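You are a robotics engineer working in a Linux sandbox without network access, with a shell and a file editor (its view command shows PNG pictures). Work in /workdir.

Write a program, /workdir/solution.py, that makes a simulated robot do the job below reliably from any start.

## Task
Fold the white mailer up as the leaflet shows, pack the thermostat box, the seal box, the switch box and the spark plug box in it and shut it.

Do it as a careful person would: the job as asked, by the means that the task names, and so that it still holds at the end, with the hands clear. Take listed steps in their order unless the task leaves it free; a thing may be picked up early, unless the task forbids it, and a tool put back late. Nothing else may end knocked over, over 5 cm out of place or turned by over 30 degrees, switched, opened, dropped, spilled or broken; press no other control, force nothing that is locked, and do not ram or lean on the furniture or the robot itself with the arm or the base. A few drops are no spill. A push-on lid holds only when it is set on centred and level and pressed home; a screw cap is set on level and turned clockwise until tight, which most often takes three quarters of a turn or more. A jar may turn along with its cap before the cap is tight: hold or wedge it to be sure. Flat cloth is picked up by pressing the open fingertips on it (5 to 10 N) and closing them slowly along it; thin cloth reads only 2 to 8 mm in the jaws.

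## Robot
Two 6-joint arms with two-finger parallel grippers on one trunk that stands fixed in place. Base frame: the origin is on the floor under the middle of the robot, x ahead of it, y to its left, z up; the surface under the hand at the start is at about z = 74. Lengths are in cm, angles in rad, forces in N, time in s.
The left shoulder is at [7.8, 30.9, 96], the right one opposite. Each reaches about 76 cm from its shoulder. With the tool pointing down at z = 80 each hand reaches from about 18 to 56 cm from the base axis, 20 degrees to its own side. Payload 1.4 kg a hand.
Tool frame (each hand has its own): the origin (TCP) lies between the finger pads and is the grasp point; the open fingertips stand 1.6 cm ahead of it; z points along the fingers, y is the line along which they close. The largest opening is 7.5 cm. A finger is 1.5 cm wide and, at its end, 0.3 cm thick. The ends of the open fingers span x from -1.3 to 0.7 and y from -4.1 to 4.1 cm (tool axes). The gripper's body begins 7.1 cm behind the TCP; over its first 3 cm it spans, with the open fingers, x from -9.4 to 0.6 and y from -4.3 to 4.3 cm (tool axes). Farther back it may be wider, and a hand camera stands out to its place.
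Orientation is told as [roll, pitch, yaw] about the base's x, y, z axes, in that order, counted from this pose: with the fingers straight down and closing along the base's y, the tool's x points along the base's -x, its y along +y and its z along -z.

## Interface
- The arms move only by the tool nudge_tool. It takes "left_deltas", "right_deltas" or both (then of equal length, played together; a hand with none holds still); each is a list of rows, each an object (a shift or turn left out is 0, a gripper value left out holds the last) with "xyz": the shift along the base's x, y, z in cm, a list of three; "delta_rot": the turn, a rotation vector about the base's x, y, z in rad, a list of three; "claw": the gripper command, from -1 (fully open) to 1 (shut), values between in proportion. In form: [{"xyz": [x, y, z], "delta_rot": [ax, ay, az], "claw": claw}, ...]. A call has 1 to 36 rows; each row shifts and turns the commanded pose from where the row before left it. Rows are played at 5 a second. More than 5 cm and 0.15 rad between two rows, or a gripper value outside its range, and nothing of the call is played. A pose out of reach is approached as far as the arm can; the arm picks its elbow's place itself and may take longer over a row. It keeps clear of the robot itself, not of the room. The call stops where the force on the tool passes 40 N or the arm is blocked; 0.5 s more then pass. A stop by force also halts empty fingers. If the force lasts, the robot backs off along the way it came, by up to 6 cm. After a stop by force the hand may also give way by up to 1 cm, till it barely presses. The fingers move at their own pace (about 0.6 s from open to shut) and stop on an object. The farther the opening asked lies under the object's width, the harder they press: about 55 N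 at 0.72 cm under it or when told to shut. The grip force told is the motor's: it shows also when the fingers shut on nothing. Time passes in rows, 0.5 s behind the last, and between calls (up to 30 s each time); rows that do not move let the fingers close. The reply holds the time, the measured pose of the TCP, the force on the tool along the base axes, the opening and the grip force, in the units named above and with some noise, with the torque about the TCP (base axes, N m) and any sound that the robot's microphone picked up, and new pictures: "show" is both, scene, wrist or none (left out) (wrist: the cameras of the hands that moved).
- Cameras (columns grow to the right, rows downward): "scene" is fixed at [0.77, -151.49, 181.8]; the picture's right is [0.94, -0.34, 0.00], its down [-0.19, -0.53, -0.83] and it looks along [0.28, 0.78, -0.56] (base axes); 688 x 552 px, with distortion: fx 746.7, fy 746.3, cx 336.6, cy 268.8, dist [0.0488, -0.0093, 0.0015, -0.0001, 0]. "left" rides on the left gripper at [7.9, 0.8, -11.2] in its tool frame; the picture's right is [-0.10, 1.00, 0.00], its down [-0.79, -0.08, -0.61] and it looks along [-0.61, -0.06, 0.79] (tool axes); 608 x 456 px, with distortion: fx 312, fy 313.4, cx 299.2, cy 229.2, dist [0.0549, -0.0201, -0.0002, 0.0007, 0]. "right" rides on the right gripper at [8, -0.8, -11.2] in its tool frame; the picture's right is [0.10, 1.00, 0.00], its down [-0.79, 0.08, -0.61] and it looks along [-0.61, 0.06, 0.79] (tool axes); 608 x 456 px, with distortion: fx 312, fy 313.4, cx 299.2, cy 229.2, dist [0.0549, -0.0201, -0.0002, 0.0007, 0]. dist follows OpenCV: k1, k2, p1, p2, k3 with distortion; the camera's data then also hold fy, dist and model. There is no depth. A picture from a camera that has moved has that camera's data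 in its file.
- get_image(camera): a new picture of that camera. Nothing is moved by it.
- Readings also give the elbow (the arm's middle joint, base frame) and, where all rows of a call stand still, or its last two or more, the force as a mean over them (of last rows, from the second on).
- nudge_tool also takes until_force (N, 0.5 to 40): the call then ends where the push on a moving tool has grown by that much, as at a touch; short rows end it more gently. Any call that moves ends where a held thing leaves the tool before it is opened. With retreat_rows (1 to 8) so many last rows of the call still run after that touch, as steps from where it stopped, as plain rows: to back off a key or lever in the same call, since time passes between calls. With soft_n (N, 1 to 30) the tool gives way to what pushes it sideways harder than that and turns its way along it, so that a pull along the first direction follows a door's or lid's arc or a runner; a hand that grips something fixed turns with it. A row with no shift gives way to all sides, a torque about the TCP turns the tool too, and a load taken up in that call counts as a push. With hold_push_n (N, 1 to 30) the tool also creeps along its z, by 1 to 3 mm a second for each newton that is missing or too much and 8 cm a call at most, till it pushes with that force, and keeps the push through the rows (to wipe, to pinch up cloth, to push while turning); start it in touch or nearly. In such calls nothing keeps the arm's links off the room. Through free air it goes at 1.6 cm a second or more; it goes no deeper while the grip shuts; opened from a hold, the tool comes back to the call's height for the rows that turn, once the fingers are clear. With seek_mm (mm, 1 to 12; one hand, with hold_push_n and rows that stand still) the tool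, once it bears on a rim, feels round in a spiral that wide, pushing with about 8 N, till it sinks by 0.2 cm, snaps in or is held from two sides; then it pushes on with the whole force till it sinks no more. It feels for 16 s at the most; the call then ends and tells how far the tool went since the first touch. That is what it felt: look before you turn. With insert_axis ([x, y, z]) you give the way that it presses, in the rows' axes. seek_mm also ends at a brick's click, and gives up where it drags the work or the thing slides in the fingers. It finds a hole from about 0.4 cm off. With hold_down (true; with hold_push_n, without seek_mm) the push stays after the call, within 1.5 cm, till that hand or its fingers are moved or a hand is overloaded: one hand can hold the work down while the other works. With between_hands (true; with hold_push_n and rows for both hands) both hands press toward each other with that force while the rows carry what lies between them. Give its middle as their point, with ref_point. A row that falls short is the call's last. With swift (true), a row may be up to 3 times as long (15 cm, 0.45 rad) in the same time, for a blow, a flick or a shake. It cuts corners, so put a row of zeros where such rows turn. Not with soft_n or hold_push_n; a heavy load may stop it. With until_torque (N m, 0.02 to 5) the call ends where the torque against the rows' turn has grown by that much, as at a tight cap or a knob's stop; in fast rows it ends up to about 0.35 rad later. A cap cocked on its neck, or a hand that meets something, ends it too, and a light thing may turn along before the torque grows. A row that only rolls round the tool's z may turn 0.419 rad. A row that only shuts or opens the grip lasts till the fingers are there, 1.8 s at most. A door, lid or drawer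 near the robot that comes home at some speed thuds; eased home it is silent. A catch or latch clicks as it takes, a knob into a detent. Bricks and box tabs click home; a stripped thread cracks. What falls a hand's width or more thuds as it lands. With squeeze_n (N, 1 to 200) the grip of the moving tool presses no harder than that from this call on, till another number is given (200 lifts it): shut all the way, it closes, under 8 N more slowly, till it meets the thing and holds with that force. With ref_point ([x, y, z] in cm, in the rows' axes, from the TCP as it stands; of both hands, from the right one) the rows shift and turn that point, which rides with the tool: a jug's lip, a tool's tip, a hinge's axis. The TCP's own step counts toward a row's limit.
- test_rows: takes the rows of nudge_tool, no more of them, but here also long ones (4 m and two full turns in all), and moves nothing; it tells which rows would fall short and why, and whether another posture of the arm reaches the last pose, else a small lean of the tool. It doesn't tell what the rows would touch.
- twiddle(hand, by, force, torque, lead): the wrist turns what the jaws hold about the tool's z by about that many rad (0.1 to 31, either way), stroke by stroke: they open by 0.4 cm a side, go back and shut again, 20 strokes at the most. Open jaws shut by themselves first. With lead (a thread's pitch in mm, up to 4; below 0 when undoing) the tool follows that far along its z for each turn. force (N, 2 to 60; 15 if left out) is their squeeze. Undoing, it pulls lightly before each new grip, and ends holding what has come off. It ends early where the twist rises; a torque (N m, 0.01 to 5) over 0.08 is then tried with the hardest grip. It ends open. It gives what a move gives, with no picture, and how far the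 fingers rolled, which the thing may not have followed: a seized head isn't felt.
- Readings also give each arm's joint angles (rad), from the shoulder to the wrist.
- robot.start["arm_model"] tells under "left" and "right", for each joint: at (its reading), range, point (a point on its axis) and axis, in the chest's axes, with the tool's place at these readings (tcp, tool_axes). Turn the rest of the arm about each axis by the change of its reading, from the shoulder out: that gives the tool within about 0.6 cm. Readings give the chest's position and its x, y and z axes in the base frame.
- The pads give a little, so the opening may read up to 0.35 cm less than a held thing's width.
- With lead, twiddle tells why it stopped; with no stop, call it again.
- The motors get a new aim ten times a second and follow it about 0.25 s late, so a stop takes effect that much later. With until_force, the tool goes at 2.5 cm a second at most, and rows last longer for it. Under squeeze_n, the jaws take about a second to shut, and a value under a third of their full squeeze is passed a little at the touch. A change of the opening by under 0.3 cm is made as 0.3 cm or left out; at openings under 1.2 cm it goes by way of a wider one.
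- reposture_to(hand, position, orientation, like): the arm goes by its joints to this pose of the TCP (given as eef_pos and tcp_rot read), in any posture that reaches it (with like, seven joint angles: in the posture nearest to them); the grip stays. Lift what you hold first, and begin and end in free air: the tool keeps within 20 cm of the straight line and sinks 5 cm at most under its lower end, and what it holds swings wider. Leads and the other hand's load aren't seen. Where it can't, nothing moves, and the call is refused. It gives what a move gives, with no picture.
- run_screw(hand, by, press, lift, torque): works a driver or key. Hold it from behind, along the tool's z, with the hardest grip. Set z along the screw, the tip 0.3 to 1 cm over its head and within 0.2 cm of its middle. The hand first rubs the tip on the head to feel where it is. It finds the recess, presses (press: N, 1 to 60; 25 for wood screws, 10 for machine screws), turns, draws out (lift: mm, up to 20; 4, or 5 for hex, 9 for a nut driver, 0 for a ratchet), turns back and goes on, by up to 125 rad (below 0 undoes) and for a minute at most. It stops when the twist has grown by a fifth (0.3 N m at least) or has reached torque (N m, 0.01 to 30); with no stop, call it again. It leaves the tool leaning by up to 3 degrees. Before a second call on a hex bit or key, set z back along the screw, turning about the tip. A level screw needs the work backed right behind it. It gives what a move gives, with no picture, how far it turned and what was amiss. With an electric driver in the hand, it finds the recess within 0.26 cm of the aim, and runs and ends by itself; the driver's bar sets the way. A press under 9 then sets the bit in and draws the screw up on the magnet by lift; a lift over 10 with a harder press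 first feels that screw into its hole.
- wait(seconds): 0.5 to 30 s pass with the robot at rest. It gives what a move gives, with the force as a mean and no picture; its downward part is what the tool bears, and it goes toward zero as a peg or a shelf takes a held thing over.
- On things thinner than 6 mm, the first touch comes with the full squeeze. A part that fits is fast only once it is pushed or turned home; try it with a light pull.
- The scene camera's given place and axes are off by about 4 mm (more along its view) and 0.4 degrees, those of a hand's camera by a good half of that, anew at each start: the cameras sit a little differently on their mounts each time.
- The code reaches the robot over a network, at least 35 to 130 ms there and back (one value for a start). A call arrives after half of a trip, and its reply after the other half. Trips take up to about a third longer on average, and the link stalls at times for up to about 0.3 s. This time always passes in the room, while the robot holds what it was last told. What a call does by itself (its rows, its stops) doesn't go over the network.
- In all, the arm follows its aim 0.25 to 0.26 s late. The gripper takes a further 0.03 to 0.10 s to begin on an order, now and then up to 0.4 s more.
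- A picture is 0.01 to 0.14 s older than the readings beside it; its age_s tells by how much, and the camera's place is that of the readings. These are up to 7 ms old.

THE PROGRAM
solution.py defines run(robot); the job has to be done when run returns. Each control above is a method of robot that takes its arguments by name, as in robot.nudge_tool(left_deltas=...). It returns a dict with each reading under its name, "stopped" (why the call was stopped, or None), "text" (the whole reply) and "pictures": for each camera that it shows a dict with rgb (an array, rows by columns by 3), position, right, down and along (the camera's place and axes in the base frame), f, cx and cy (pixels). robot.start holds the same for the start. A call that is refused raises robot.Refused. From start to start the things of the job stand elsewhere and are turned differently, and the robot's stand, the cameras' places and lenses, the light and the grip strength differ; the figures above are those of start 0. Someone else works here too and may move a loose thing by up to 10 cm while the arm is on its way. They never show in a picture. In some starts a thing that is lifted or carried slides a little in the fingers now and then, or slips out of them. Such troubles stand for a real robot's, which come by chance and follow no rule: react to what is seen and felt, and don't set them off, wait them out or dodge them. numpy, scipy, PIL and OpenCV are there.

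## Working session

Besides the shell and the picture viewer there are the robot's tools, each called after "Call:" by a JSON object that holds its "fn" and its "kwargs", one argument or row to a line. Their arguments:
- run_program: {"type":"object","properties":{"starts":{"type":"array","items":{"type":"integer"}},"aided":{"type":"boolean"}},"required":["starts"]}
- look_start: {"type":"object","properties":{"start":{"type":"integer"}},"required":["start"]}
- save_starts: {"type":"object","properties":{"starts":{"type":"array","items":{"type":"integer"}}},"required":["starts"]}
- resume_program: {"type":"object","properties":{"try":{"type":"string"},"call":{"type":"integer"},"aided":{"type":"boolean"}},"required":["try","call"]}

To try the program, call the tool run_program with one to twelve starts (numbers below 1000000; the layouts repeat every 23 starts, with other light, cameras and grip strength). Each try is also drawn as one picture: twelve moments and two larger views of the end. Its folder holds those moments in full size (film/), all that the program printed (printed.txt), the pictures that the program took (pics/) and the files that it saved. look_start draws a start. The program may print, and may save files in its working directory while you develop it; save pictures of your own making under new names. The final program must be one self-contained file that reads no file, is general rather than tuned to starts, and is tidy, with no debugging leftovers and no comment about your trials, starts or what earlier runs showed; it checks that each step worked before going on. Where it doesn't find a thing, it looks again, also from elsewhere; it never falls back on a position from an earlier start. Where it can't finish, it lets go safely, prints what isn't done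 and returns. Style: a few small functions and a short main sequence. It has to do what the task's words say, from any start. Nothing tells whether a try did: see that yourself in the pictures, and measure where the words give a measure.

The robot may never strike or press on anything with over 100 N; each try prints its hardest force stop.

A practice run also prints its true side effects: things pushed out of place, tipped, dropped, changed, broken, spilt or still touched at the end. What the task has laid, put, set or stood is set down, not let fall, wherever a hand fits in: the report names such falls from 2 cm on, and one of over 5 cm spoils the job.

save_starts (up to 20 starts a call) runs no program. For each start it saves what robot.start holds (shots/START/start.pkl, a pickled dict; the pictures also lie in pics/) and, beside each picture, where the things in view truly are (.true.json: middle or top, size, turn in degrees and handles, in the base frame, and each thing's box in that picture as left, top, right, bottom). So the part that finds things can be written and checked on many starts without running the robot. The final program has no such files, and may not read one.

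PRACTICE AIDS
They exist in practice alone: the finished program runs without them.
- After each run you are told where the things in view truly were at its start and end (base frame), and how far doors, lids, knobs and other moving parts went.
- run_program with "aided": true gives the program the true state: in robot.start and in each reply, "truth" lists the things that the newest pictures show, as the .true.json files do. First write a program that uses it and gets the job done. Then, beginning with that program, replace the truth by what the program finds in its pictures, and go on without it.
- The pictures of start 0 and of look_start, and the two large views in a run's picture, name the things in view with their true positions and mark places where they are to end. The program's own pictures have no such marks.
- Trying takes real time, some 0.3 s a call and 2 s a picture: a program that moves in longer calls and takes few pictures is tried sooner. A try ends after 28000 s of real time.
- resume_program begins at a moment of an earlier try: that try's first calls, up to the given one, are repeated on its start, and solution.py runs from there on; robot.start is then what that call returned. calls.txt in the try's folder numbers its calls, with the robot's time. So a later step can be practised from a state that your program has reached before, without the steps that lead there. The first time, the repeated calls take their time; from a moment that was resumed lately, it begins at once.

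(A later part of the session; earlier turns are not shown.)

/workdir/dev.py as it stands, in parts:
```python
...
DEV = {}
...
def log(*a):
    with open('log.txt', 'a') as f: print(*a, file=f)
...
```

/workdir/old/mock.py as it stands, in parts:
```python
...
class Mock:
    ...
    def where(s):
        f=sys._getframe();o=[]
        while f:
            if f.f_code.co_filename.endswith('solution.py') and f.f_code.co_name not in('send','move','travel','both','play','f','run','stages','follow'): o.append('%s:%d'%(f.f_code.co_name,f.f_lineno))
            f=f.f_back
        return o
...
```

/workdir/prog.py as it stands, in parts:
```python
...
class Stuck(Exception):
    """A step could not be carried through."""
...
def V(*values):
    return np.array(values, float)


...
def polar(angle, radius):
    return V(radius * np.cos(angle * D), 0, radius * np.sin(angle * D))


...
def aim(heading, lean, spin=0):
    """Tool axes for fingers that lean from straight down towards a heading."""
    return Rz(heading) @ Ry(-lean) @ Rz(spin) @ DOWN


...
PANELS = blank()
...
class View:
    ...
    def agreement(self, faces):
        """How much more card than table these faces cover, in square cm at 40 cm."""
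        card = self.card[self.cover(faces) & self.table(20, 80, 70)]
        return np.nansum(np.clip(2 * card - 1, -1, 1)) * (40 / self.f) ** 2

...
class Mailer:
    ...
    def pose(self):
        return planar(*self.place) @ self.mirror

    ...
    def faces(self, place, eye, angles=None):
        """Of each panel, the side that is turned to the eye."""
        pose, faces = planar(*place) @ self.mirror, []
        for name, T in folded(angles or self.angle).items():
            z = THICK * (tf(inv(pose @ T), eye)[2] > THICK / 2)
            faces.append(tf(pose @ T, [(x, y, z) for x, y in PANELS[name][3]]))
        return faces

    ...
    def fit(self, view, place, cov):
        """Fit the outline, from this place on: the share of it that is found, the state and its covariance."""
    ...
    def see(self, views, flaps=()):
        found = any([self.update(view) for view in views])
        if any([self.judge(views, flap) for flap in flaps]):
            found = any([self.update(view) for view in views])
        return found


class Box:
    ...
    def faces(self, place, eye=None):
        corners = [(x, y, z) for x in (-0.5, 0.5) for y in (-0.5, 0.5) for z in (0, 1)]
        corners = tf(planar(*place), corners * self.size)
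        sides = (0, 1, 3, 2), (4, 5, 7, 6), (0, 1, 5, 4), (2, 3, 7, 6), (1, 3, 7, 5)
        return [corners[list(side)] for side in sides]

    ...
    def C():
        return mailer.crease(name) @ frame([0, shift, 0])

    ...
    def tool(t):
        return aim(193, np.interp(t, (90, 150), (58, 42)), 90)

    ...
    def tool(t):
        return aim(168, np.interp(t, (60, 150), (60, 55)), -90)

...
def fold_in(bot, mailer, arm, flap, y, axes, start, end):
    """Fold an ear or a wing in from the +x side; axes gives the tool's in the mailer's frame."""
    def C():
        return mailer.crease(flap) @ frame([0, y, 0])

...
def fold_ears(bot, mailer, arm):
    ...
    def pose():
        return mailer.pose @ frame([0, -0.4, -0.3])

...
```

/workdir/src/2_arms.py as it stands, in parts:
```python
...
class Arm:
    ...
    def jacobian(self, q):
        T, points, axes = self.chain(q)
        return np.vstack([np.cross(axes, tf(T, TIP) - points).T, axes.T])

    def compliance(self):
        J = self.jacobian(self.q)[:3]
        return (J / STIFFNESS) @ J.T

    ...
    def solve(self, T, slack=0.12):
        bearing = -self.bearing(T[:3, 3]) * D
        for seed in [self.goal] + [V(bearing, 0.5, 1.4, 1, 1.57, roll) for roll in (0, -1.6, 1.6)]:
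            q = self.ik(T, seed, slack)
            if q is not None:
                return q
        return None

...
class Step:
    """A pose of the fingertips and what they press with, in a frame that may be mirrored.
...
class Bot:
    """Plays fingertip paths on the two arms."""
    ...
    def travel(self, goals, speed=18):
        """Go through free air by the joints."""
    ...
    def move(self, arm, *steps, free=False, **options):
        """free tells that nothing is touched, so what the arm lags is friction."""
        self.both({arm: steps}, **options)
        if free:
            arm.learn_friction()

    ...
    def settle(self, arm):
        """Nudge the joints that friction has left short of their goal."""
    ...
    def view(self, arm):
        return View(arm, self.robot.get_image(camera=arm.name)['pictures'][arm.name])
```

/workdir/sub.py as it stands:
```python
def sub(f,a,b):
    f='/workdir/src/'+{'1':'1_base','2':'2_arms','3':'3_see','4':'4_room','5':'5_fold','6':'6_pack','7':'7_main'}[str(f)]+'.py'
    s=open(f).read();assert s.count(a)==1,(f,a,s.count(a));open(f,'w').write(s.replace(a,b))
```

```bash
cd /workdir; sed -n '1,200p' src/1_base.py | grep -n -B2 -A32 'def outline\|^def blank\|^PANELS\|def panels' | head -70; python3 -c "
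from prog import *
for k,v in PANELS.items(): print(k,v[:3],np.round(v[3],2).tolist()) if k[0]!='-' else 0"; W=400 ./L 061 9 '## 9' '## 10' | grep  'pack:136\|release' | sed -E 's/ (thermo|switch)\([^)]*\)//g' | cut -c1-170;  W=400 ./L 061 9 '## 7' '## 9' | grep  'pack:136\|release' | cut -c1-170
```

```text
110-
111-
112:def blank():
113-    """Panels of the flat blank: parent, a point of the crease, heading from it, outline.
114-
115-    The origin is the middle of the bottom and y points to the lid. Of the paired panels,
116-    those on the +x side begin with '+'.
117-    """
118-    panels = {
119-        'bottom': (None, (0, 0), 0, symmetric([(8.83, -5.15), (8.83, 5.15)])),
120-        'front': ('bottom', (0, -5.15), -90, symmetric([(8.49, -10.85), (8.49, -5.15)])),
121-        'back': ('bottom', (0, 5.15), 90, symmetric([(8.49, 5.15), (8.49, 10.95)])),
122-        'lid': ('back', (0, 10.95), 90, symmetric([(7.72, 10.95), (7.72, 20.91)])),
123-        'tuck': ('lid', (0, 20.91), 90, symmetric(
124-            [(7.35, 20.91), (7.35, 23.8), (7.04, 24.95), (6.2, 25.8), (5.03, 26.1)]))}
125-    ear = [(8.49, 5.4), (12.9, 5.4), (13.3, 5.85), (13.3, 9.13), (10.85, 10.55), (8.49, 10.72)]
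126-    wing = [(7.72, 11.2), (8.9, 11.42), (10, 12.03), (11.1, 13.1), (12.7, 15.42), (12.7, 18.5),
127-            (7.72, 20.15)]
128-    for side, sign in (('+', 1), ('-', -1)):
129-        for name, parent, outline in (
130-                ('front ear', 'front', [(x, -y) for x, y in ear]),
131-                ('back ear', 'back', ear),
132-                ('outer', 'bottom', [(8.83, -5.24), (14.64, -5.24), (14.64, 5.24), (8.83, 5.24)]),
133-                ('top', side + 'outer', [(14.64, -4.8), (15.32, -4.8), (15.32, 4.8), (14.64, 4.8)]),
134-                ('inner', side + 'top', [(15.32, -4.8), (20.95, -4.55), (20.95, 4.55), (15.32, 4.8)]),
135-                ('wing', 'lid', wing)):
136-            outline = [(sign * x, y) for x, y in outline]
137-            panels[side + name] = (parent, (outline[0][0], 0), 90 - 90 * sign, outline)
138-    return panels
139-
140-
141:PANELS = blank()
142-FLAPS = list(PANELS)[1:]
143-THICK = 0.3
144-HINGES = {name: frame([*p, THICK / 2], Rz(heading)) for name, (_, p, heading, _) in PANELS.items()}
145-
146-
147-def folded(angles):
148-    """For each panel, where its points in the flat blank go at these crease angles."""
149-    places = {'bottom': WORLD}
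150-    for name in FLAPS:
151-        fold = HINGES[name] @ frame(R=Ry(-angles.get(name, 0))) @ inv(HINGES[name])
152-        places[name] = places[PANELS[name][0]] @ fold
153-    return places
154-
155-
156-def crease(name, places):
157-    """Frame on a crease: x runs out along the unfolded flap, z the way it folds."""
158-    return places[PANELS[name][0]] @ HINGES[name]
159-
160-
161-def carried_by(name):
162-    """A flap and all panels that turn with it."""
163-    return [name] + [n for child in FLAPS if PANELS[child][0] == name for n in carried_by(child)]
164-
165-
bottom (None, (0, 0), 0) [[8.83, -5.15], [8.83, 5.15], [-8.83, 5.15], [-8.83, -5.15]]
front ('bottom', (0, -5.15), -90) [[8.49, -10.85], [8.49, -5.15], [-8.49, -5.15], [-8.49, -10.85]]
back ('bottom', (0, 5.15), 90) [[8.49, 5.15], [8.49, 10.95], [-8.49, 10.95], [-8.49, 5.15]]
lid ('back', (0, 10.95), 90) [[7.72, 10.95], [7.72, 20.91], [-7.72, 20.91], [-7.72, 10.95]]
tuck ('lid', (0, 20.91), 90) [[7.35, 20.91], [7.35, 23.8], [7.04, 24.95], [6.2, 25.8], [5.03, 26.1], [-5.03, 26.1], [-6.2, 25.8], [-7.04, 24.95], [-7.35, 23.8], [-7.35, 20.91]]
+front ear ('front', (8.49, 0), 0) [[8.49, -5.4], [12.9, -5.4], [13.3, -5.85], [13.3, -9.13], [10.85, -10.55], [8.49, -10.72]]
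+back ear ('back', (8.49, 0), 0) [[8.49, 5.4], [12.9, 5.4], [13.3, 5.85], [13.3, 9.13], [10.85, 10.55], [8.49, 10.72]]
+outer ('bottom', (8.83, 0), 0) [[8.83, -5.24], [14.64, -5.24], [14.64, 5.24], [8.83, 5.24]]
+top ('+outer', (14.64, 0), 0) [[14.64, -4.8], [15.32, -4.8], [15.32, 4.8], [14.64, 4.8]]
+inner ('+top', (15.32, 0), 0) [[15.32, -4.8], [20.95, -4.55], [20.95, 4.55], [15.32, 4.8]]
+wing ('lid', (7.72, 0), 0) [[7.72, 11.2], [8.9, 11.42], [10.0, 12.03], [11.1, 13.1], [12.7, 15.42], [12.7, 18.5], [7.72, 20.15]]
480 pack:1361 L(4.4 0.3 4.2)e(0.0 -0.2 -0.3)F(-2 1 1)o3.89 | seal(40.8 4.4 -1 z3.9 t1) 
485 pack:1363 L(4.5 0.4 3.9)e(0.1 -0.1 0.2)F(1 -2 4)o3.89
486 release:915>grip L(4.3 0.5 3.7)e(-0.0 0.0 0.0)F(-1 -0 1)o4.99
487 pack:1365 L(10.1 -5.7 12.4)e(-0.3 0.3 0.4)F(-3 2 0)o4.99
423 pack:1361 L(3.5 0.3 1.7)e(0.1 -0.2 -0.2)F(-2 -0 2)o5.11 | thermo(41.3 3.2 180 z2.0 t1) 
426 pack:1363 L(3.4 0.5 1.2)e(-0.0 0.0 0.1)F(-0 0 2)o5.11 | thermo(41.6 3.0 180 z1.6 t1) 
427 release:915>grip L(3.3 0.6 1.2)e(-0.1 0.1 0.1)F(-0 -0 1)o6.21 | M(41.1 0.1 -91 z0.1 t0) 
428 pack:1365 L(9.1 -5.8 12.1)e(-0.3 0.2 0.1)F(-2 0 1)o6.21
455 pack:1361 R(3.2 0.0 1.4)e(0.2 -0.5 -0.5)F(-0 -1 1)o3.11 | switch(41.4 -2.7 -1 z2.2 t1) 
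460 pack:1363 R(3.0 0.4 0.9)e(-0.0 -0.1 -0.1)F(-0 -1 1)o3.11 | switch(42.0 -2.5 -1 z1.6 t1) 
461 release:915>grip R(2.8 0.5 1.0)e(-0.1 -0.0 -0.1)F(0 -1 1)o4.21
462 pack:1365 R(8.6 -5.6 12.7)e(-0.4 0.4 0.7)F(-3 1 -0)o4.21
```

```bash
cd /workdir; cp -r src bak/src_061; cat > /tmp/e.py <<'E'
import sys; sys.path.insert(0,'/workdir')
from sub import sub
# far search only when it explains the view better
sub(3,"""            far = self.fit(view, place, self.cov + np.diag(np.r_[np.zeros(48), 1e3, 1e3, 1e5]))
            if far[0] > max(share + 0.12, 0.5):
                share, state, cov = far
""","""            here, there = (view.agreement(self.faces(p, view.eye)) for p in (self.place, place))
            far = self.fit(view, place, self.cov + np.diag(np.r_[np.zeros(48), 1e3, 1e3, 1e5]))
            if far[0] > max(share + 0.12, 0.5) and there > here:
                share, state, cov = far
""")
sub(3,"for angle in range(-30, 121, 10)}","for angle in range(-70, 121, 10)}")
# ears
sub(5,"Step(C(), polar(start, 4.1) + V(7, 0, 0), tool(0), w=0))","Step(C(), polar(start, 4.1) + polar(start + 18, 7), tool(0), w=0))")
sub(5,"""def fold_ears(bot, mailer, arm):
    for flap, y, axes in (('+front ear', -8.2, lambda share: aim(180, 55)),
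                          ('+back ear', 8.2, lambda share: aim(168 - 30 * share, 55, 14 - 10 * share))):
        if mailer.angle[flap] < 65:
            fold_in(bot, mailer, arm, flap, y, axes, min(mailer.angle[flap], -5) - 22, 152)
    path = [Step(mailer.pose, V(x, 0, z), aim(180, 55), w=4) for x, z in ((14, 5), (11.5, 2.8), (7.6, 2.8), (12, 3.5))]
    bot.move(arm, *path, speed=9, rest=0)
""","""def fold_ears(bot, mailer, arm):
    \"\"\"Fold both ears in until they are seen to stay there, then push them square.\"\"\"
    def at(x, z):
        return Step(mailer.pose, V(x, 0, z), aim(180, 55), w=4)

    ears = {'+front ear': (-8.2, lambda share: aim(180, 55)),
            '+back ear': (8.2, lambda share: aim(168 - 30 * share, 55, 14 - 10 * share))}
    for _ in range(4):
        for flap, (y, axes) in ears.items():
            if mailer.angle[flap] < 55:
                fold_in(bot, mailer, arm, flap, y, axes, min(mailer.angle[flap], -5) - 24, 152)
        bot.travel({arm: at(24, 7)})
        mailer.see([bot.view(arm)], ears)
        if all(mailer.angle[flap] >= 55 for flap in ears):
            return bot.move(arm, at(14, 5), at(11.5, 2.8), at(7.6, 2.8), at(12, 3.5), speed=9, rest=0)
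    raise Stuck('an ear does not stay in')
""")
# packing
sub(6,"""at(entry, y, z + 1.6), speed=10, free=True)
    bot.settle(arm)
    bot.move(arm, at(x, y, z + 1.4), at(x, y, z + 0.75 + 0.3 * (box.lean < 30)), speed=4)
""","""at(entry, y, z + 2.1), at(x, y, z + 2.1),
             speed=10, free=True)
    bot.settle(arm)
    bot.move(arm, at(x, y, z + 0.75 + 0.3 * (box.lean < 30)), speed=4)
""")
sub(6,"-22, 162)","-22, 154)")
sub(6,"mailer.angle['+wing'] > 78","mailer.angle['+wing'] > 72")
sub(7,"(3.4, 3.4, 0.5, 0.3)","(3.5, 3.5, 0.9, 0.3)")
sub(7,"(3, 3, 0.5, 0.3)","(3, 3, 0.8, 0.3)")
sub(7,"(4.4, 4.4, 0.5, 2.9)","(4.5, 4.5, 1, 2.9)")
sub(7,"(2.9, 2.3, 0.5, 2.9)","(2.9, 2, 0.7, 2.9)")
E
python3 /tmp/e.py; cat > x2.py <<'E'
_firmly = Bot.firmly
def firmly(self, moves, **o):
    _firmly(self, moves, **o); a = self.left
    log('   dq', (a.q - a.goal) * 1000, 'bias', a.bias * 1000, 'F', DEV['mailer'].pose[:3, :3].T @ np.linalg.solve(a.compliance(), a.jacobian(a.q)[:3] @ a.bias), 'q', a.q, 'M', DEV['mailer'].place - self.robot.T['M'][:3], 'LT %.0f %.0f' % (self.robot.T['Lid'], self.robot.T['T']))
    self.view(a)
Bot.firmly = firmly
E
EXTRA=x2.py STOP='' CK="runs/061_start5/ck14.pkl" ./build dev; sed -n 1,95p src/2_arms.py
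```

```text
calls [588]
# ---------------------------------------------------------------- the arms

JOINTS = [0, 1, 3, 4, 5, 6]
STIFFNESS = 100 * V(80, 80, 80, 10, 10, 10)  # N cm / rad
TIP = V(0.15, 0, 1.6)
OPEN = 7.5


def camera_frame(picture):
    axes = np.array([picture['right'], picture['down'], picture['along']]).T
    return frame(picture['position'], Rotation.from_matrix(axes).as_matrix())


class Arm:
    """Kinematics of one arm, with its errors, its softness and its friction."""

    def __init__(self, start, name):
        model = start['arm_model'][name]
        chest = frame(start['chest position'], np.array(start['chest axes']).T)
        self.name = name
        self.own = FLOOR @ np.diag([1, 1 if name == 'right' else -1, 1, 1])  # the arm is at -y
        self.at = np.array(model['at'])[JOINTS]
        self.low, self.high = np.array(model['range'])[JOINTS].T
        self.points = tf(chest, np.array(model['point'])[JOINTS])
        self.axes = np.array(model['axis'])[JOINTS] @ chest[:3, :3].T
        self.axes /= np.linalg.norm(self.axes, axis=1)[:, None]
        tool = Rotation.from_matrix(chest[:3, :3] @ np.array(model['tool_axes']).T).as_matrix()
        self.tool = frame(tf(chest, model['tcp']), tool)
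        self.mount = inv(self.tool) @ camera_frame(start['pictures'][name])
        self.errors = np.zeros((4, 6))  # joint offsets, sag, backlash, camera mount
        self.friction = np.array([[-7, -26, -15, -18, -13, -13], [5, 19, 16, 10, 12, 11]]) / 1000
        self.q = self.goal = self.ordered = self.at  # joints as read, as wanted and as commanded
        self.backlash = self.running = self.travelled = self.bias = self.wrench = np.zeros(6)
        self.command, self.claw, self.load = self.tool, -1.0, 0.0
        self.opening, self.in_step, self.table_tint = OPEN, True, None
        self.taken_at = None  # where the box in the fingers was taken

    def chain(self, q):
        """Tool pose, and a point and the axis of each joint."""
        R, t, points, axes = np.eye(3), np.zeros(3), [], []
        for point, axis, angle in zip(self.points, self.axes, q - self.at):
            points.append(R @ point + t)
            axes.append(R @ axis)
            turn = rotation(axis * angle)
            t, R = t + R @ (point - turn @ point), R @ turn
        return frame(t, R) @ self.tool, np.array(points), np.array(axes)

    def error_terms(self, q):
        """What a unit of offset, of sag and of backlash adds to each joint angle."""
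        T, P, A = self.chain(q)
        centres = np.array([(P[1] + P[2]) / 2, (P[2] + P[3]) / 2, *P[3:], tf(T, [-4, 0, -9])])
        masses = V(1.2, 0.9, 0.35, 0.4, 0.4, 0.6) * (V(2, 3, 3, 4, 5, 6) > np.arange(6)[:, None])
        levers = (masses @ centres - masses.sum(1)[:, None] * P) / 100
        torques = 9.81 * (A[:, 1] * levers[:, 0] - A[:, 0] * levers[:, 1])
        return np.array([np.ones(6), torques, self.backlash]) / 1000

    def tip(self, q):
        """True pose of the point between the fingertips."""
        return self.chain(q + (self.errors[:3] * self.error_terms(q)).sum(0))[0] @ frame(TIP)

    def jacobian(self, q):
        T, points, axes = self.chain(q)
        return np.vstack([np.cross(axes, tf(T, TIP) - points).T, axes.T])

    def compliance(self):
        J = self.jacobian(self.q)[:3]
        return (J / STIFFNESS) @ J.T

    def ik(self, T, q, slack=0.12):
        """Joint angles near q that bring the fingertips to T, leaning by slack (rad) at most; or None."""
        weights, low, high = V(0.2, 0.2, 0.2, 1, 1, 1), self.low + 0.04, self.high - 0.04
        for _ in range(40):
            now = self.tip(q)
            error = np.r_[T[:3, 3] - now[:3, 3], rotvec(T[:3, :3] @ now[:3, :3].T)] * weights
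            J, free = self.jacobian(q) * weights[:, None], np.ones(6, bool)
            for _ in range(2):
                step = np.linalg.solve((J * free).T @ (J * free) + 1e-3 * np.eye(6), (J * free).T @ error)
                free &= np.where(step > 0, q < high, q > low)
            if np.abs(step).max() < 1e-4:
                break
            q = np.clip(q + step * min(1, 0.4 / np.abs(step).max()), low, high)
        return q if np.all(V(*gap(self.tip(q), T)) < (0.3, slack)) else None

    def solve(self, T, slack=0.12):
        bearing = -self.bearing(T[:3, 3]) * D
        for seed in [self.goal] + [V(bearing, 0.5, 1.4, 1, 1.57, roll) for roll in (0, -1.6, 1.6)]:
            q = self.ik(T, seed, slack)
            if q is not None:
                return q
        return None

    def bearing(self, p):
        return np.arctan2(p[1] - self.points[0, 1], p[0] - self.points[0, 0]) / D

    def read(self, reply):
```

Call:
{"fn": "resume_program", "kwargs": {
  "try": "061_start5",
  "call": 588,
  "aided": true
}}

```text
start 5: the program ran to its end; ended at 1030 s after 41 calls; force stops 0; side effects: none; picture: runs/062_start5/film.png
truly, at the start (base frame, cm): white mailer middle [48.0, 2.9, 74.1], turned 108.0 degrees; thermostat box middle [45.6, 27.1, 75.3], turned -176.0 degrees; white mailer inside top [47.6, 2.8, 74.3], turned 108.0 degrees; seal box middle [62.6, 31.8, 74.9], turned -177.0 degrees; switch box middle [45.1, -21.2, 75.3], turned -170.0 degrees; spark plug box middle [42.5, -37.5, 75.1], turned 20.0 degrees; white mailer tuck flap middle [25.6, -4.2, 74.1], turned to -0.0 degrees (shut 90.0, open 0.0); white mailer left lid wing middle [35.7, -11.3, 74.1], turned to 0.0 degrees (shut 90.0, open 0.0); white mailer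 lid middle [32.8, -1.9, 74.1], turned to -0.0 degrees (shut 90.0, open 0.0); white mailer right lid wing middle [29.8, 7.4, 74.1], turned to 0.0 degrees (shut 90.0, open 0.0); white mailer back wall middle [40.3, 0.5, 74.1], turned to -0.0 degrees (shut 90.0, open 0.0); white mailer left back ear middle [43.7, -9.7, 74.1], turned to 0.0 degrees (shut 90.0, open 0.0); white mailer right back ear middle [37.2, 10.8, 74.1], turned to 0.0 degrees (shut 90.0, open 0.0); white mailer left outer wall middle [51.5, -8.3, 74.1], turned to -0.0 degrees (shut 90.0, open 0.0); white mailer left wall top middle [52.5, -11.4, 74.1], turned to -0.0 degrees (shut 90.0, open 0.0); white mailer left inner wall middle [53.4, -14.4, 74.1], turned to -0.0 degrees (shut 90.0, open 0.0)
truly, at the end (base frame, cm): white mailer left wall top middle [41.8, 9.4, 80.0], turned to 81.9 degrees (shut 90.0, open 0.0); white mailer right wall top middle [41.3, -7.7, 80.0], turned to 80.4 degrees (shut 90.0, open 0.0); white mailer left outer wall middle [41.9, 9.7, 77.1], turned to 89.6 degrees (shut 90.0, open 0.0); white mailer left inner wall middle [41.8, 9.0, 77.2], turned to 97.3 degrees (shut 90.0, open 0.0); white mailer left lid wing middle [41.9, 8.3, 77.6], turned to 96.4 degrees (shut 90.0, open 0.0); white mailer right outer wall middle [41.3, -8.0, 77.1], turned to 89.6 degrees (shut 90.0, open 0.0); white mailer right inner wall middle [41.3, -7.3, 77.2], turned to 98.8 degrees (shut 90.0, open 0.0); white mailer right lid wing middle [41.4, -6.6, 77.6], turned to 96.2 degrees (shut 90.0, open 0.0); white mailer lid middle [41.6, 0.8, 79.7], turned to 91.3 degrees (shut 90.0, open 0.0); white mailer front wall middle [36.4, 1.0, 77.0], turned to 89.1 degrees (shut 90.0, open 0.0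); white mailer tuck flap middle [36.7, 1.0, 76.9], turned to 88.2 degrees (shut 90.0, open 0.0); white mailer back wall middle [46.6, 0.7, 77.1], turned to 91.3 degrees (shut 90.0, open 0.0); nail brush middle [60.9, -35.0, 75.7], turned -85.0 degrees
truly, parts that move: white mailer tuck flap turns from 90 (shut) to 0 (open) degrees: -0 at the start, -0 to 129.4 on the way, 88.2 at the end; white mailer left lid wing turns from 90 (shut) to 0 (open) degrees: 0 at the start, -1.3 to 168.3 on the way, 96.4 at the end; white mailer lid turns from 90 (shut) to 0 (open) degrees: -0 at the start, -12.9 to 91.3 on the way, 91.3 at the end; white mailer right lid wing turns from 90 (shut) to 0 (open) degrees: 0 at the start, -1.1 to 168.2 on the way, 96.2 at the end; white mailer back wall turns from 90 (shut) to 0 (open) degrees: -0 at the start, -0.1 to 153.5 on the way, 91.3 at the end; white mailer left back ear turns from 90 (shut) to 0 (open) degrees: 0 at the start, -53.6 to 143.9 on the way, 89.5 at the end; white mailer right back ear turns from 90 (shut) to 0 (open) degrees: 0 at the start, -53.6 to 163.4 on the way, 89.5 at the end; white mailer left outer wall turns from 90 (shut) to 0 (open) degrees: -0 at the start, -0 to 90.4 on the way, 89.6 at the end
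```

```bash
cd /workdir; W=400 ./L 062 5 | grep 'follow\|dq\|see ' | sed -E 's/ (thermo|seal|switch|spark)\([^)]*\)//g; s/>>.*row ([0-9]+).*/>>r\1/; s/shut:[0-9]+>follow:[0-9]+/f/; s/ +/ /g' | cut -c1-200; ls runs/062_start5/pics | head -30; python3 - <<'E'
import glob,cv2,numpy as np
f=sorted(glob.glob('runs/062_start5/pics/*left.png'));print(len(f))
ims=[cv2.resize(cv2.imread(x)[20:360,100:520],None,fx=0.95,fy=0.95) for x in f[-13:-1]]
cv2.imwrite('/tmp/a.png',np.vstack([np.hstack(ims[i:i+4]) for i in range(0,12,4)]))
E
```

```text
592 see l shut:1462>approach>check_place:833 0.85 ok err(-1.02 -0.75 -1.6) sd 0.16 +wing 104/96
594 f L(-0.1 4.4 17.1)e(-0.1 -0.4 0.8)F(-2 5 4)o4.40 R(-0.3 6.0 2.9)e(-0.3 0.2 -0.1)F(1 7 -2)o0.00 | T=71 Lid=4 
 dq [ 2.01 -25.8 17.71 -3.63 -7.72 8.93] bias [ -1.61 20.64 -14.17 2.9 6.18 -7.14] F [-0.39 0.78 -1.83] q [ 0.56 0.75 1.01 1.1 1.13 -0.99] M [-1.02 -0.75 -1.62] LT 4 71
596 f L(-0.2 4.4 16.2)e(-0.2 -0.1 0.8)F(-1 4 6)o4.40 R(-0.1 5.9 2.8)e(-0.1 0.1 -0.2)F(1 7 -2)o0.00 | T=86 
 dq [ 0.12 -10.16 -12.75 11.43 -9.45 9.46] bias [ -1.71 28.77 -3.97 -6.24 13.74 -14.71] F [-0.7 1.28 -3.72] q [ 0.56 0.75 1.04 1.07 1.13 -0.99] M [-1.02 -0.75 -1.62] LT 3 86
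598 f L(-0.1 3.6 14.9)e(-0.1 -0.2 0.4)F(-1 3 6)o4.40 R(-0.1 5.8 3.0)e(-0.1 0.0 -0.0)F(0 -0 -1)o0.00 | T=109 Lid=9 
 dq [ 0.4 -5.37 -4.8 8.49 -9.89 5.17] bias [ -2.02 33.06 -0.13 -13.03 21.65 -18.85] F [-0.83 1.71 -4.79] q [ 0.57 0.72 1.15 0.99 1.13 -0.98] M [-1.02 -0.75 -1.62] LT 9 109
600 f L(-0.2 3.2 14.5)e(-0.2 0.2 0.2)F(-1 4 8)o4.12 R(-0.1 5.8 3.0)e(-0.1 0.0 -0.0)F(-1 0 -2)o0.00 | T=117 
 dq [-0.82 1.14 -7.27 -1.57 -6.28 -3.39] bias [ -1.36 32.15 5.68 -11.77 26.67 -16.14] F [-0.74 1.69 -5.12] q [ 0.58 0.69 1.22 0.93 1.14 -0.98] M [-1.02 -0.75 -1.62] LT 11 117
602 f L(-0.2 1.5 13.0)e(-0.2 -0.3 -0.8)F(-2 4 4)o3.85 R(0.1 5.8 3.3)e(0.1 -0.0 0.3)F(-0 -3 -0)o0.00 | T=121 Lid=12 
 dq [ 5.96 18.99 -1.32 2.37 -1.39 -2.41] bias [ -6.13 16.95 6.74 -13.67 27.78 -14.21] F [ 0.11 1.6 -3.18] q [ 0.61 0.62 1.39 0.81 1.18 -0.96] M [-1.02 -0.75 -1.62] LT 12 121
604 f L(0.1 0.4 12.6)e(0.1 0.2 -0.2)F(-2 3 3)o3.85 R(0.3 6.1 3.9)e(0.3 0.3 0.9)F(-1 -5 -0)o0.00 | Lid=19 
 dq [-1.08 3.73 3.23 -8.8 4.29 -2.9 ] bias [ -5.27 13.97 4.16 -6.63 24.35 -11.89] F [ 0.09 1.57 -2.64] q [ 0.64 0.49 1.63 0.59 1.25 -0.94] M [-0.82 -0.85 -1.62] LT 19 121
606 f L(0.0 -1.5 10.9)e(0.0 -0.2 -0.1)F(-1 2 5)o3.92 R(0.3 6.1 3.9)e(0.3 0.3 0.9)F(1 3 0)o0.00 | T=117 Lid=38 
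 dq [ 7.16 1.5 -1.56 8. 12.33 3.83] bias [-11. 12.77 5.41 -13.03 14.49 -14.95] F [-0.1 2.22 -2.91] q [ 0.71 0.4 1.88 0.34 1.35 -0.92] M [-0.82 -0.85 -1.62] LT 38 117
608 f L(0.0 -2.2 9.2)e(0.0 -0.2 -0.2)F(-1 1 3)o4.28 R(0.1 5.8 3.1)e(0.1 0.0 0.1)F(0 -1 1)o0.00 | Lid=50 
 dq [ 1.91 1.35 0.94 6.32 -1.18 5.65] bias [-12.52 11.69 4.65 -18.08 15.43 -19.47] F [-0.28 2.84 -3.1 ] q [ 0.74 0.37 2.04 0.13 1.41 -0.92] M [-0.82 -0.85 -1.62] LT 50 115
610 f L(0.1 -2.2 8.1)e(0.1 -0.0 -0.2)F(0 -1 6)o4.38 R(-0.3 5.6 2.3)e(-0.3 -0.2 -0.7)F(-0 2 1)o0.00 | Lid=58 
 dq [-0.21 3.54 4.29 -4.76 2.21 -6. ] bias [-12.35 8.86 1.22 -14.27 13.66 -14.67] F [-0.13 2.57 -2.43] q [ 0.76 0.38 2.1 0.03 1.44 -0.93] M [-0.82 -0.85 -1.62] LT 58 118
612 f L(0.1 -2.0 7.9)e(0.1 0.6 0.4)F(1 -2 3)o4.08 R(-0.1 5.5 2.4)e(-0.1 -0.3 -0.6)F(0 0 0)o0.00 | T=122 Lid=63 >>r4
613 f L(-0.1 -2.2 7.7)e(0.1 0.6 0.2)F(3 -6 6)o4.08 R(-0.2 5.6 2.2)e(-0.2 -0.2 -0.7)F(-0 1 0)o0.00
 dq [-7.85 3.27 -8.12 -5.45 7.14 -7.13] bias [-6.08 6.25 7.71 -9.91 7.95 -8.97] F [-0.11 1.37 -1.89] q [ 0.73 0.41 2.05 0.09 1.4 -0.92] M [-0.82 -0.85 -1.62] LT 64 123
615 f L(-0.2 -2.2 7.5)e(-0.2 0.8 0.3)F(1 -1 3)o3.70 R(-0.0 5.5 2.6)e(-0.0 -0.3 -0.4)F(-1 0 0)o0.00 | T=129 Lid=68 >>r4
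616 f L(-0.1 -2.2 7.4)e(-0.1 0.8 0.2)F(1 -4 6)o3.70 R(-0.2 5.5 2.5)e(-0.0 -0.4 -0.4)F(-1 -4 1)o0.00
 dq [ -4.09 6.63 -11.72 -13.24 10.06 -9.76] bias [-2.8 0.94 17.09 0.68 -0.1 -1.17] F [ 0.36 -0.1 -0.89] q [ 0.72 0.43 2.01 0.13 1.37 -0.91] M [-0.82 -0.85 -1.62] LT 68 129
618 f L(-0.2 -2.8 6.9)e(-0.2 0.9 -0.1)F(1 -2 4)o5.25 R(-0.0 5.5 2.8)e(-0.0 -0.3 -0.2)F(-0 -3 -1)o0.00 | T=102 Lid=74 
 dq [ -4.17 8.93 4.45 -45.86 10.95 -0.7 ] bias [ 0.53 -6.2 13.53 37.37 -8.86 -0.61] F [ 1.33 -1.98 1.39] q [ 0.69 0.49 1.9 0.3 1.26 -0.89] M [-0.82 -0.85 -1.62] LT 74 102
620 f L(-0.2 -3.1 6.1)e(-0.2 1.2 0.3)F(2 -1 4)o5.25 R(0.1 5.7 3.1)e(0.1 -0.1 0.1)F(1 4 -1)o0.00 | T=94 Lid=86 
 dq [ -4.49 -0.7 -2.44 -35.69 20.59 -5.88] bias [ 4.13 -5.65 15.48 65.93 -25.33 4.1 ] F [ 1.4 -3.22 1.87] q [ 0.67 0.54 1.84 0.37 1.22 -0.89] M [-0.82 -0.85 -1.62] LT 86 94
628 see l shut:1478>look:823 0.88 ok err(-1.18 -0.62 -0.7) sd 0.17 +wing 104/96
629 see r shut:1478>look:823 0.93 ok err(-1.11 -0.58 -0.8) sd 0.14 +wing 104/96
643_right.json
643_right.png
648_left.json
648_left.png
651_left.json
651_left.png
653_left.json
653_left.png
655_left.json
655_left.png
657_left.json
657_left.png
659_left.json
659_left.png
661_left.json
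661_left.png
663_left.json
663_left.png
665_left.json
665_left.png
667_left.json
667_left.png
670_left.json
670_left.png
673_left.json
673_left.png
675_left.json
675_left.png
677_left.json
677_left.png
15
```

View /tmp/a.png

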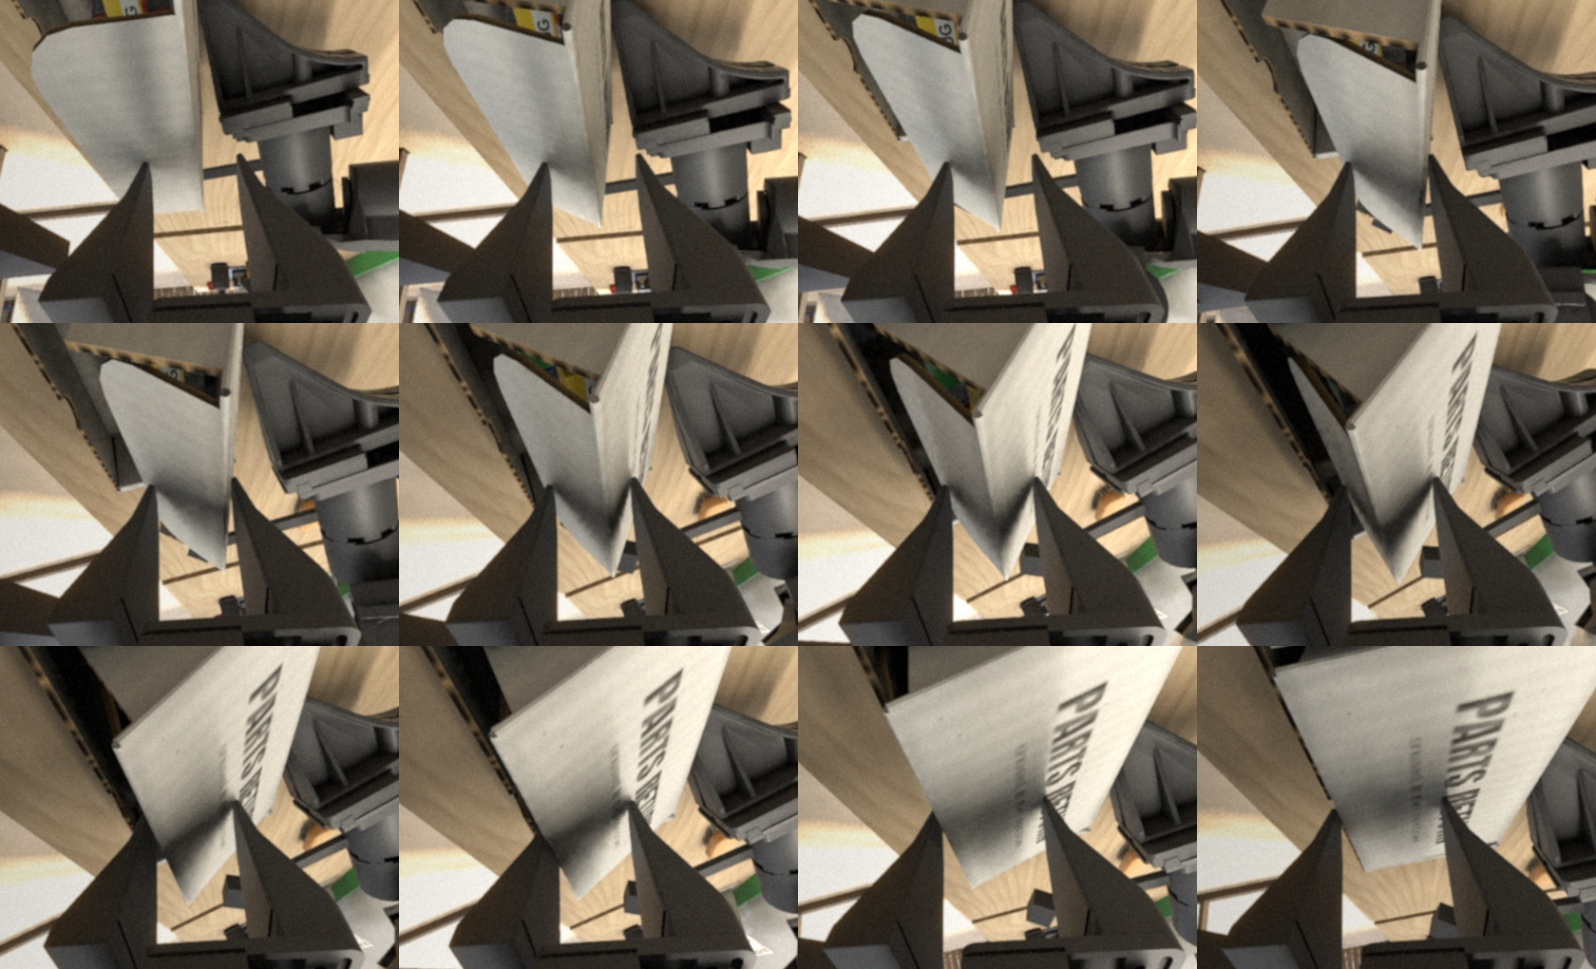

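```bash
cd /workdir; cat > /tmp/e.py <<'E'
import sys; sys.path.insert(0,'/workdir')
from sub import sub
sub(2,"""            bias = arm.bias + 0.8 * (arm.goal - arm.q)
""","""            error = arm.goal - arm.q
            arm.running = np.where(np.abs(error) > 0.003, np.sign(error), arm.running)
            bias = arm.bias + 0.7 * error
""")
sub(6,"""        for step in steps:
            bot.firmly(""","""        for step in np.repeat(steps, 2):
            bot.firmly(""")
sub(6,"(10, 22, 38, 50, 58)","(10, 22, 34, 44, 52, 58)")
E
python3 /tmp/e.py; STOP='' ./build dev; cat > SH <<'E'
#!/bin/bash
# ./SH run start : the closing
W=400 ./L $1 $2 '## 14' | grep 'follow\|JUDGE\|NOT\|STUCK\|shut:[0-9]* L' | sed -E 's/ (thermo|seal|switch)\([^)]*\)//g; s/ spark\([^)]* t[01]\)//; s/ R\([^|]*\|?/ /; s/>>.*row ([0-9]+).*/>>r\1/; s/shut:[0-9]+>follow:[0-9]+//; s/ z0.1 t0//; s/ +/ /g' | cut -c1-130 | tail -${T:-100}
E
chmod +x SH; EVERY=4 timeout 500 python3 mock.py 0,4 2>&1 | tail -12 | cut -c1-200
```

```text
   park thermostat box -> [53.  47.  19.9] 
   [fold_side:1317, brace:1225] {r +wing: (0.1, f3-1)}
   park seal box -> [37.  47.  28.7] in pack
   not ok shut the lid
start 0 time 717 calls 329 pics 112 place [ 40.5   0.  -90. ]
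   park switch box -> [ 53.  -47.  -19.9] 
   park seal box -> [37.  47.  28.8] 
   park thermostat box -> [47.  43.  17.6] 
   park spark plug box -> [ 57.  -37.  172.2] 
   [fold_side:1317, brace:1225] {l +wing: (0.1, f3+1)}
   not ok shut the lid
start 4 time 760 calls 349 pics 122 place [ 40.5   0.  -90. ]
```

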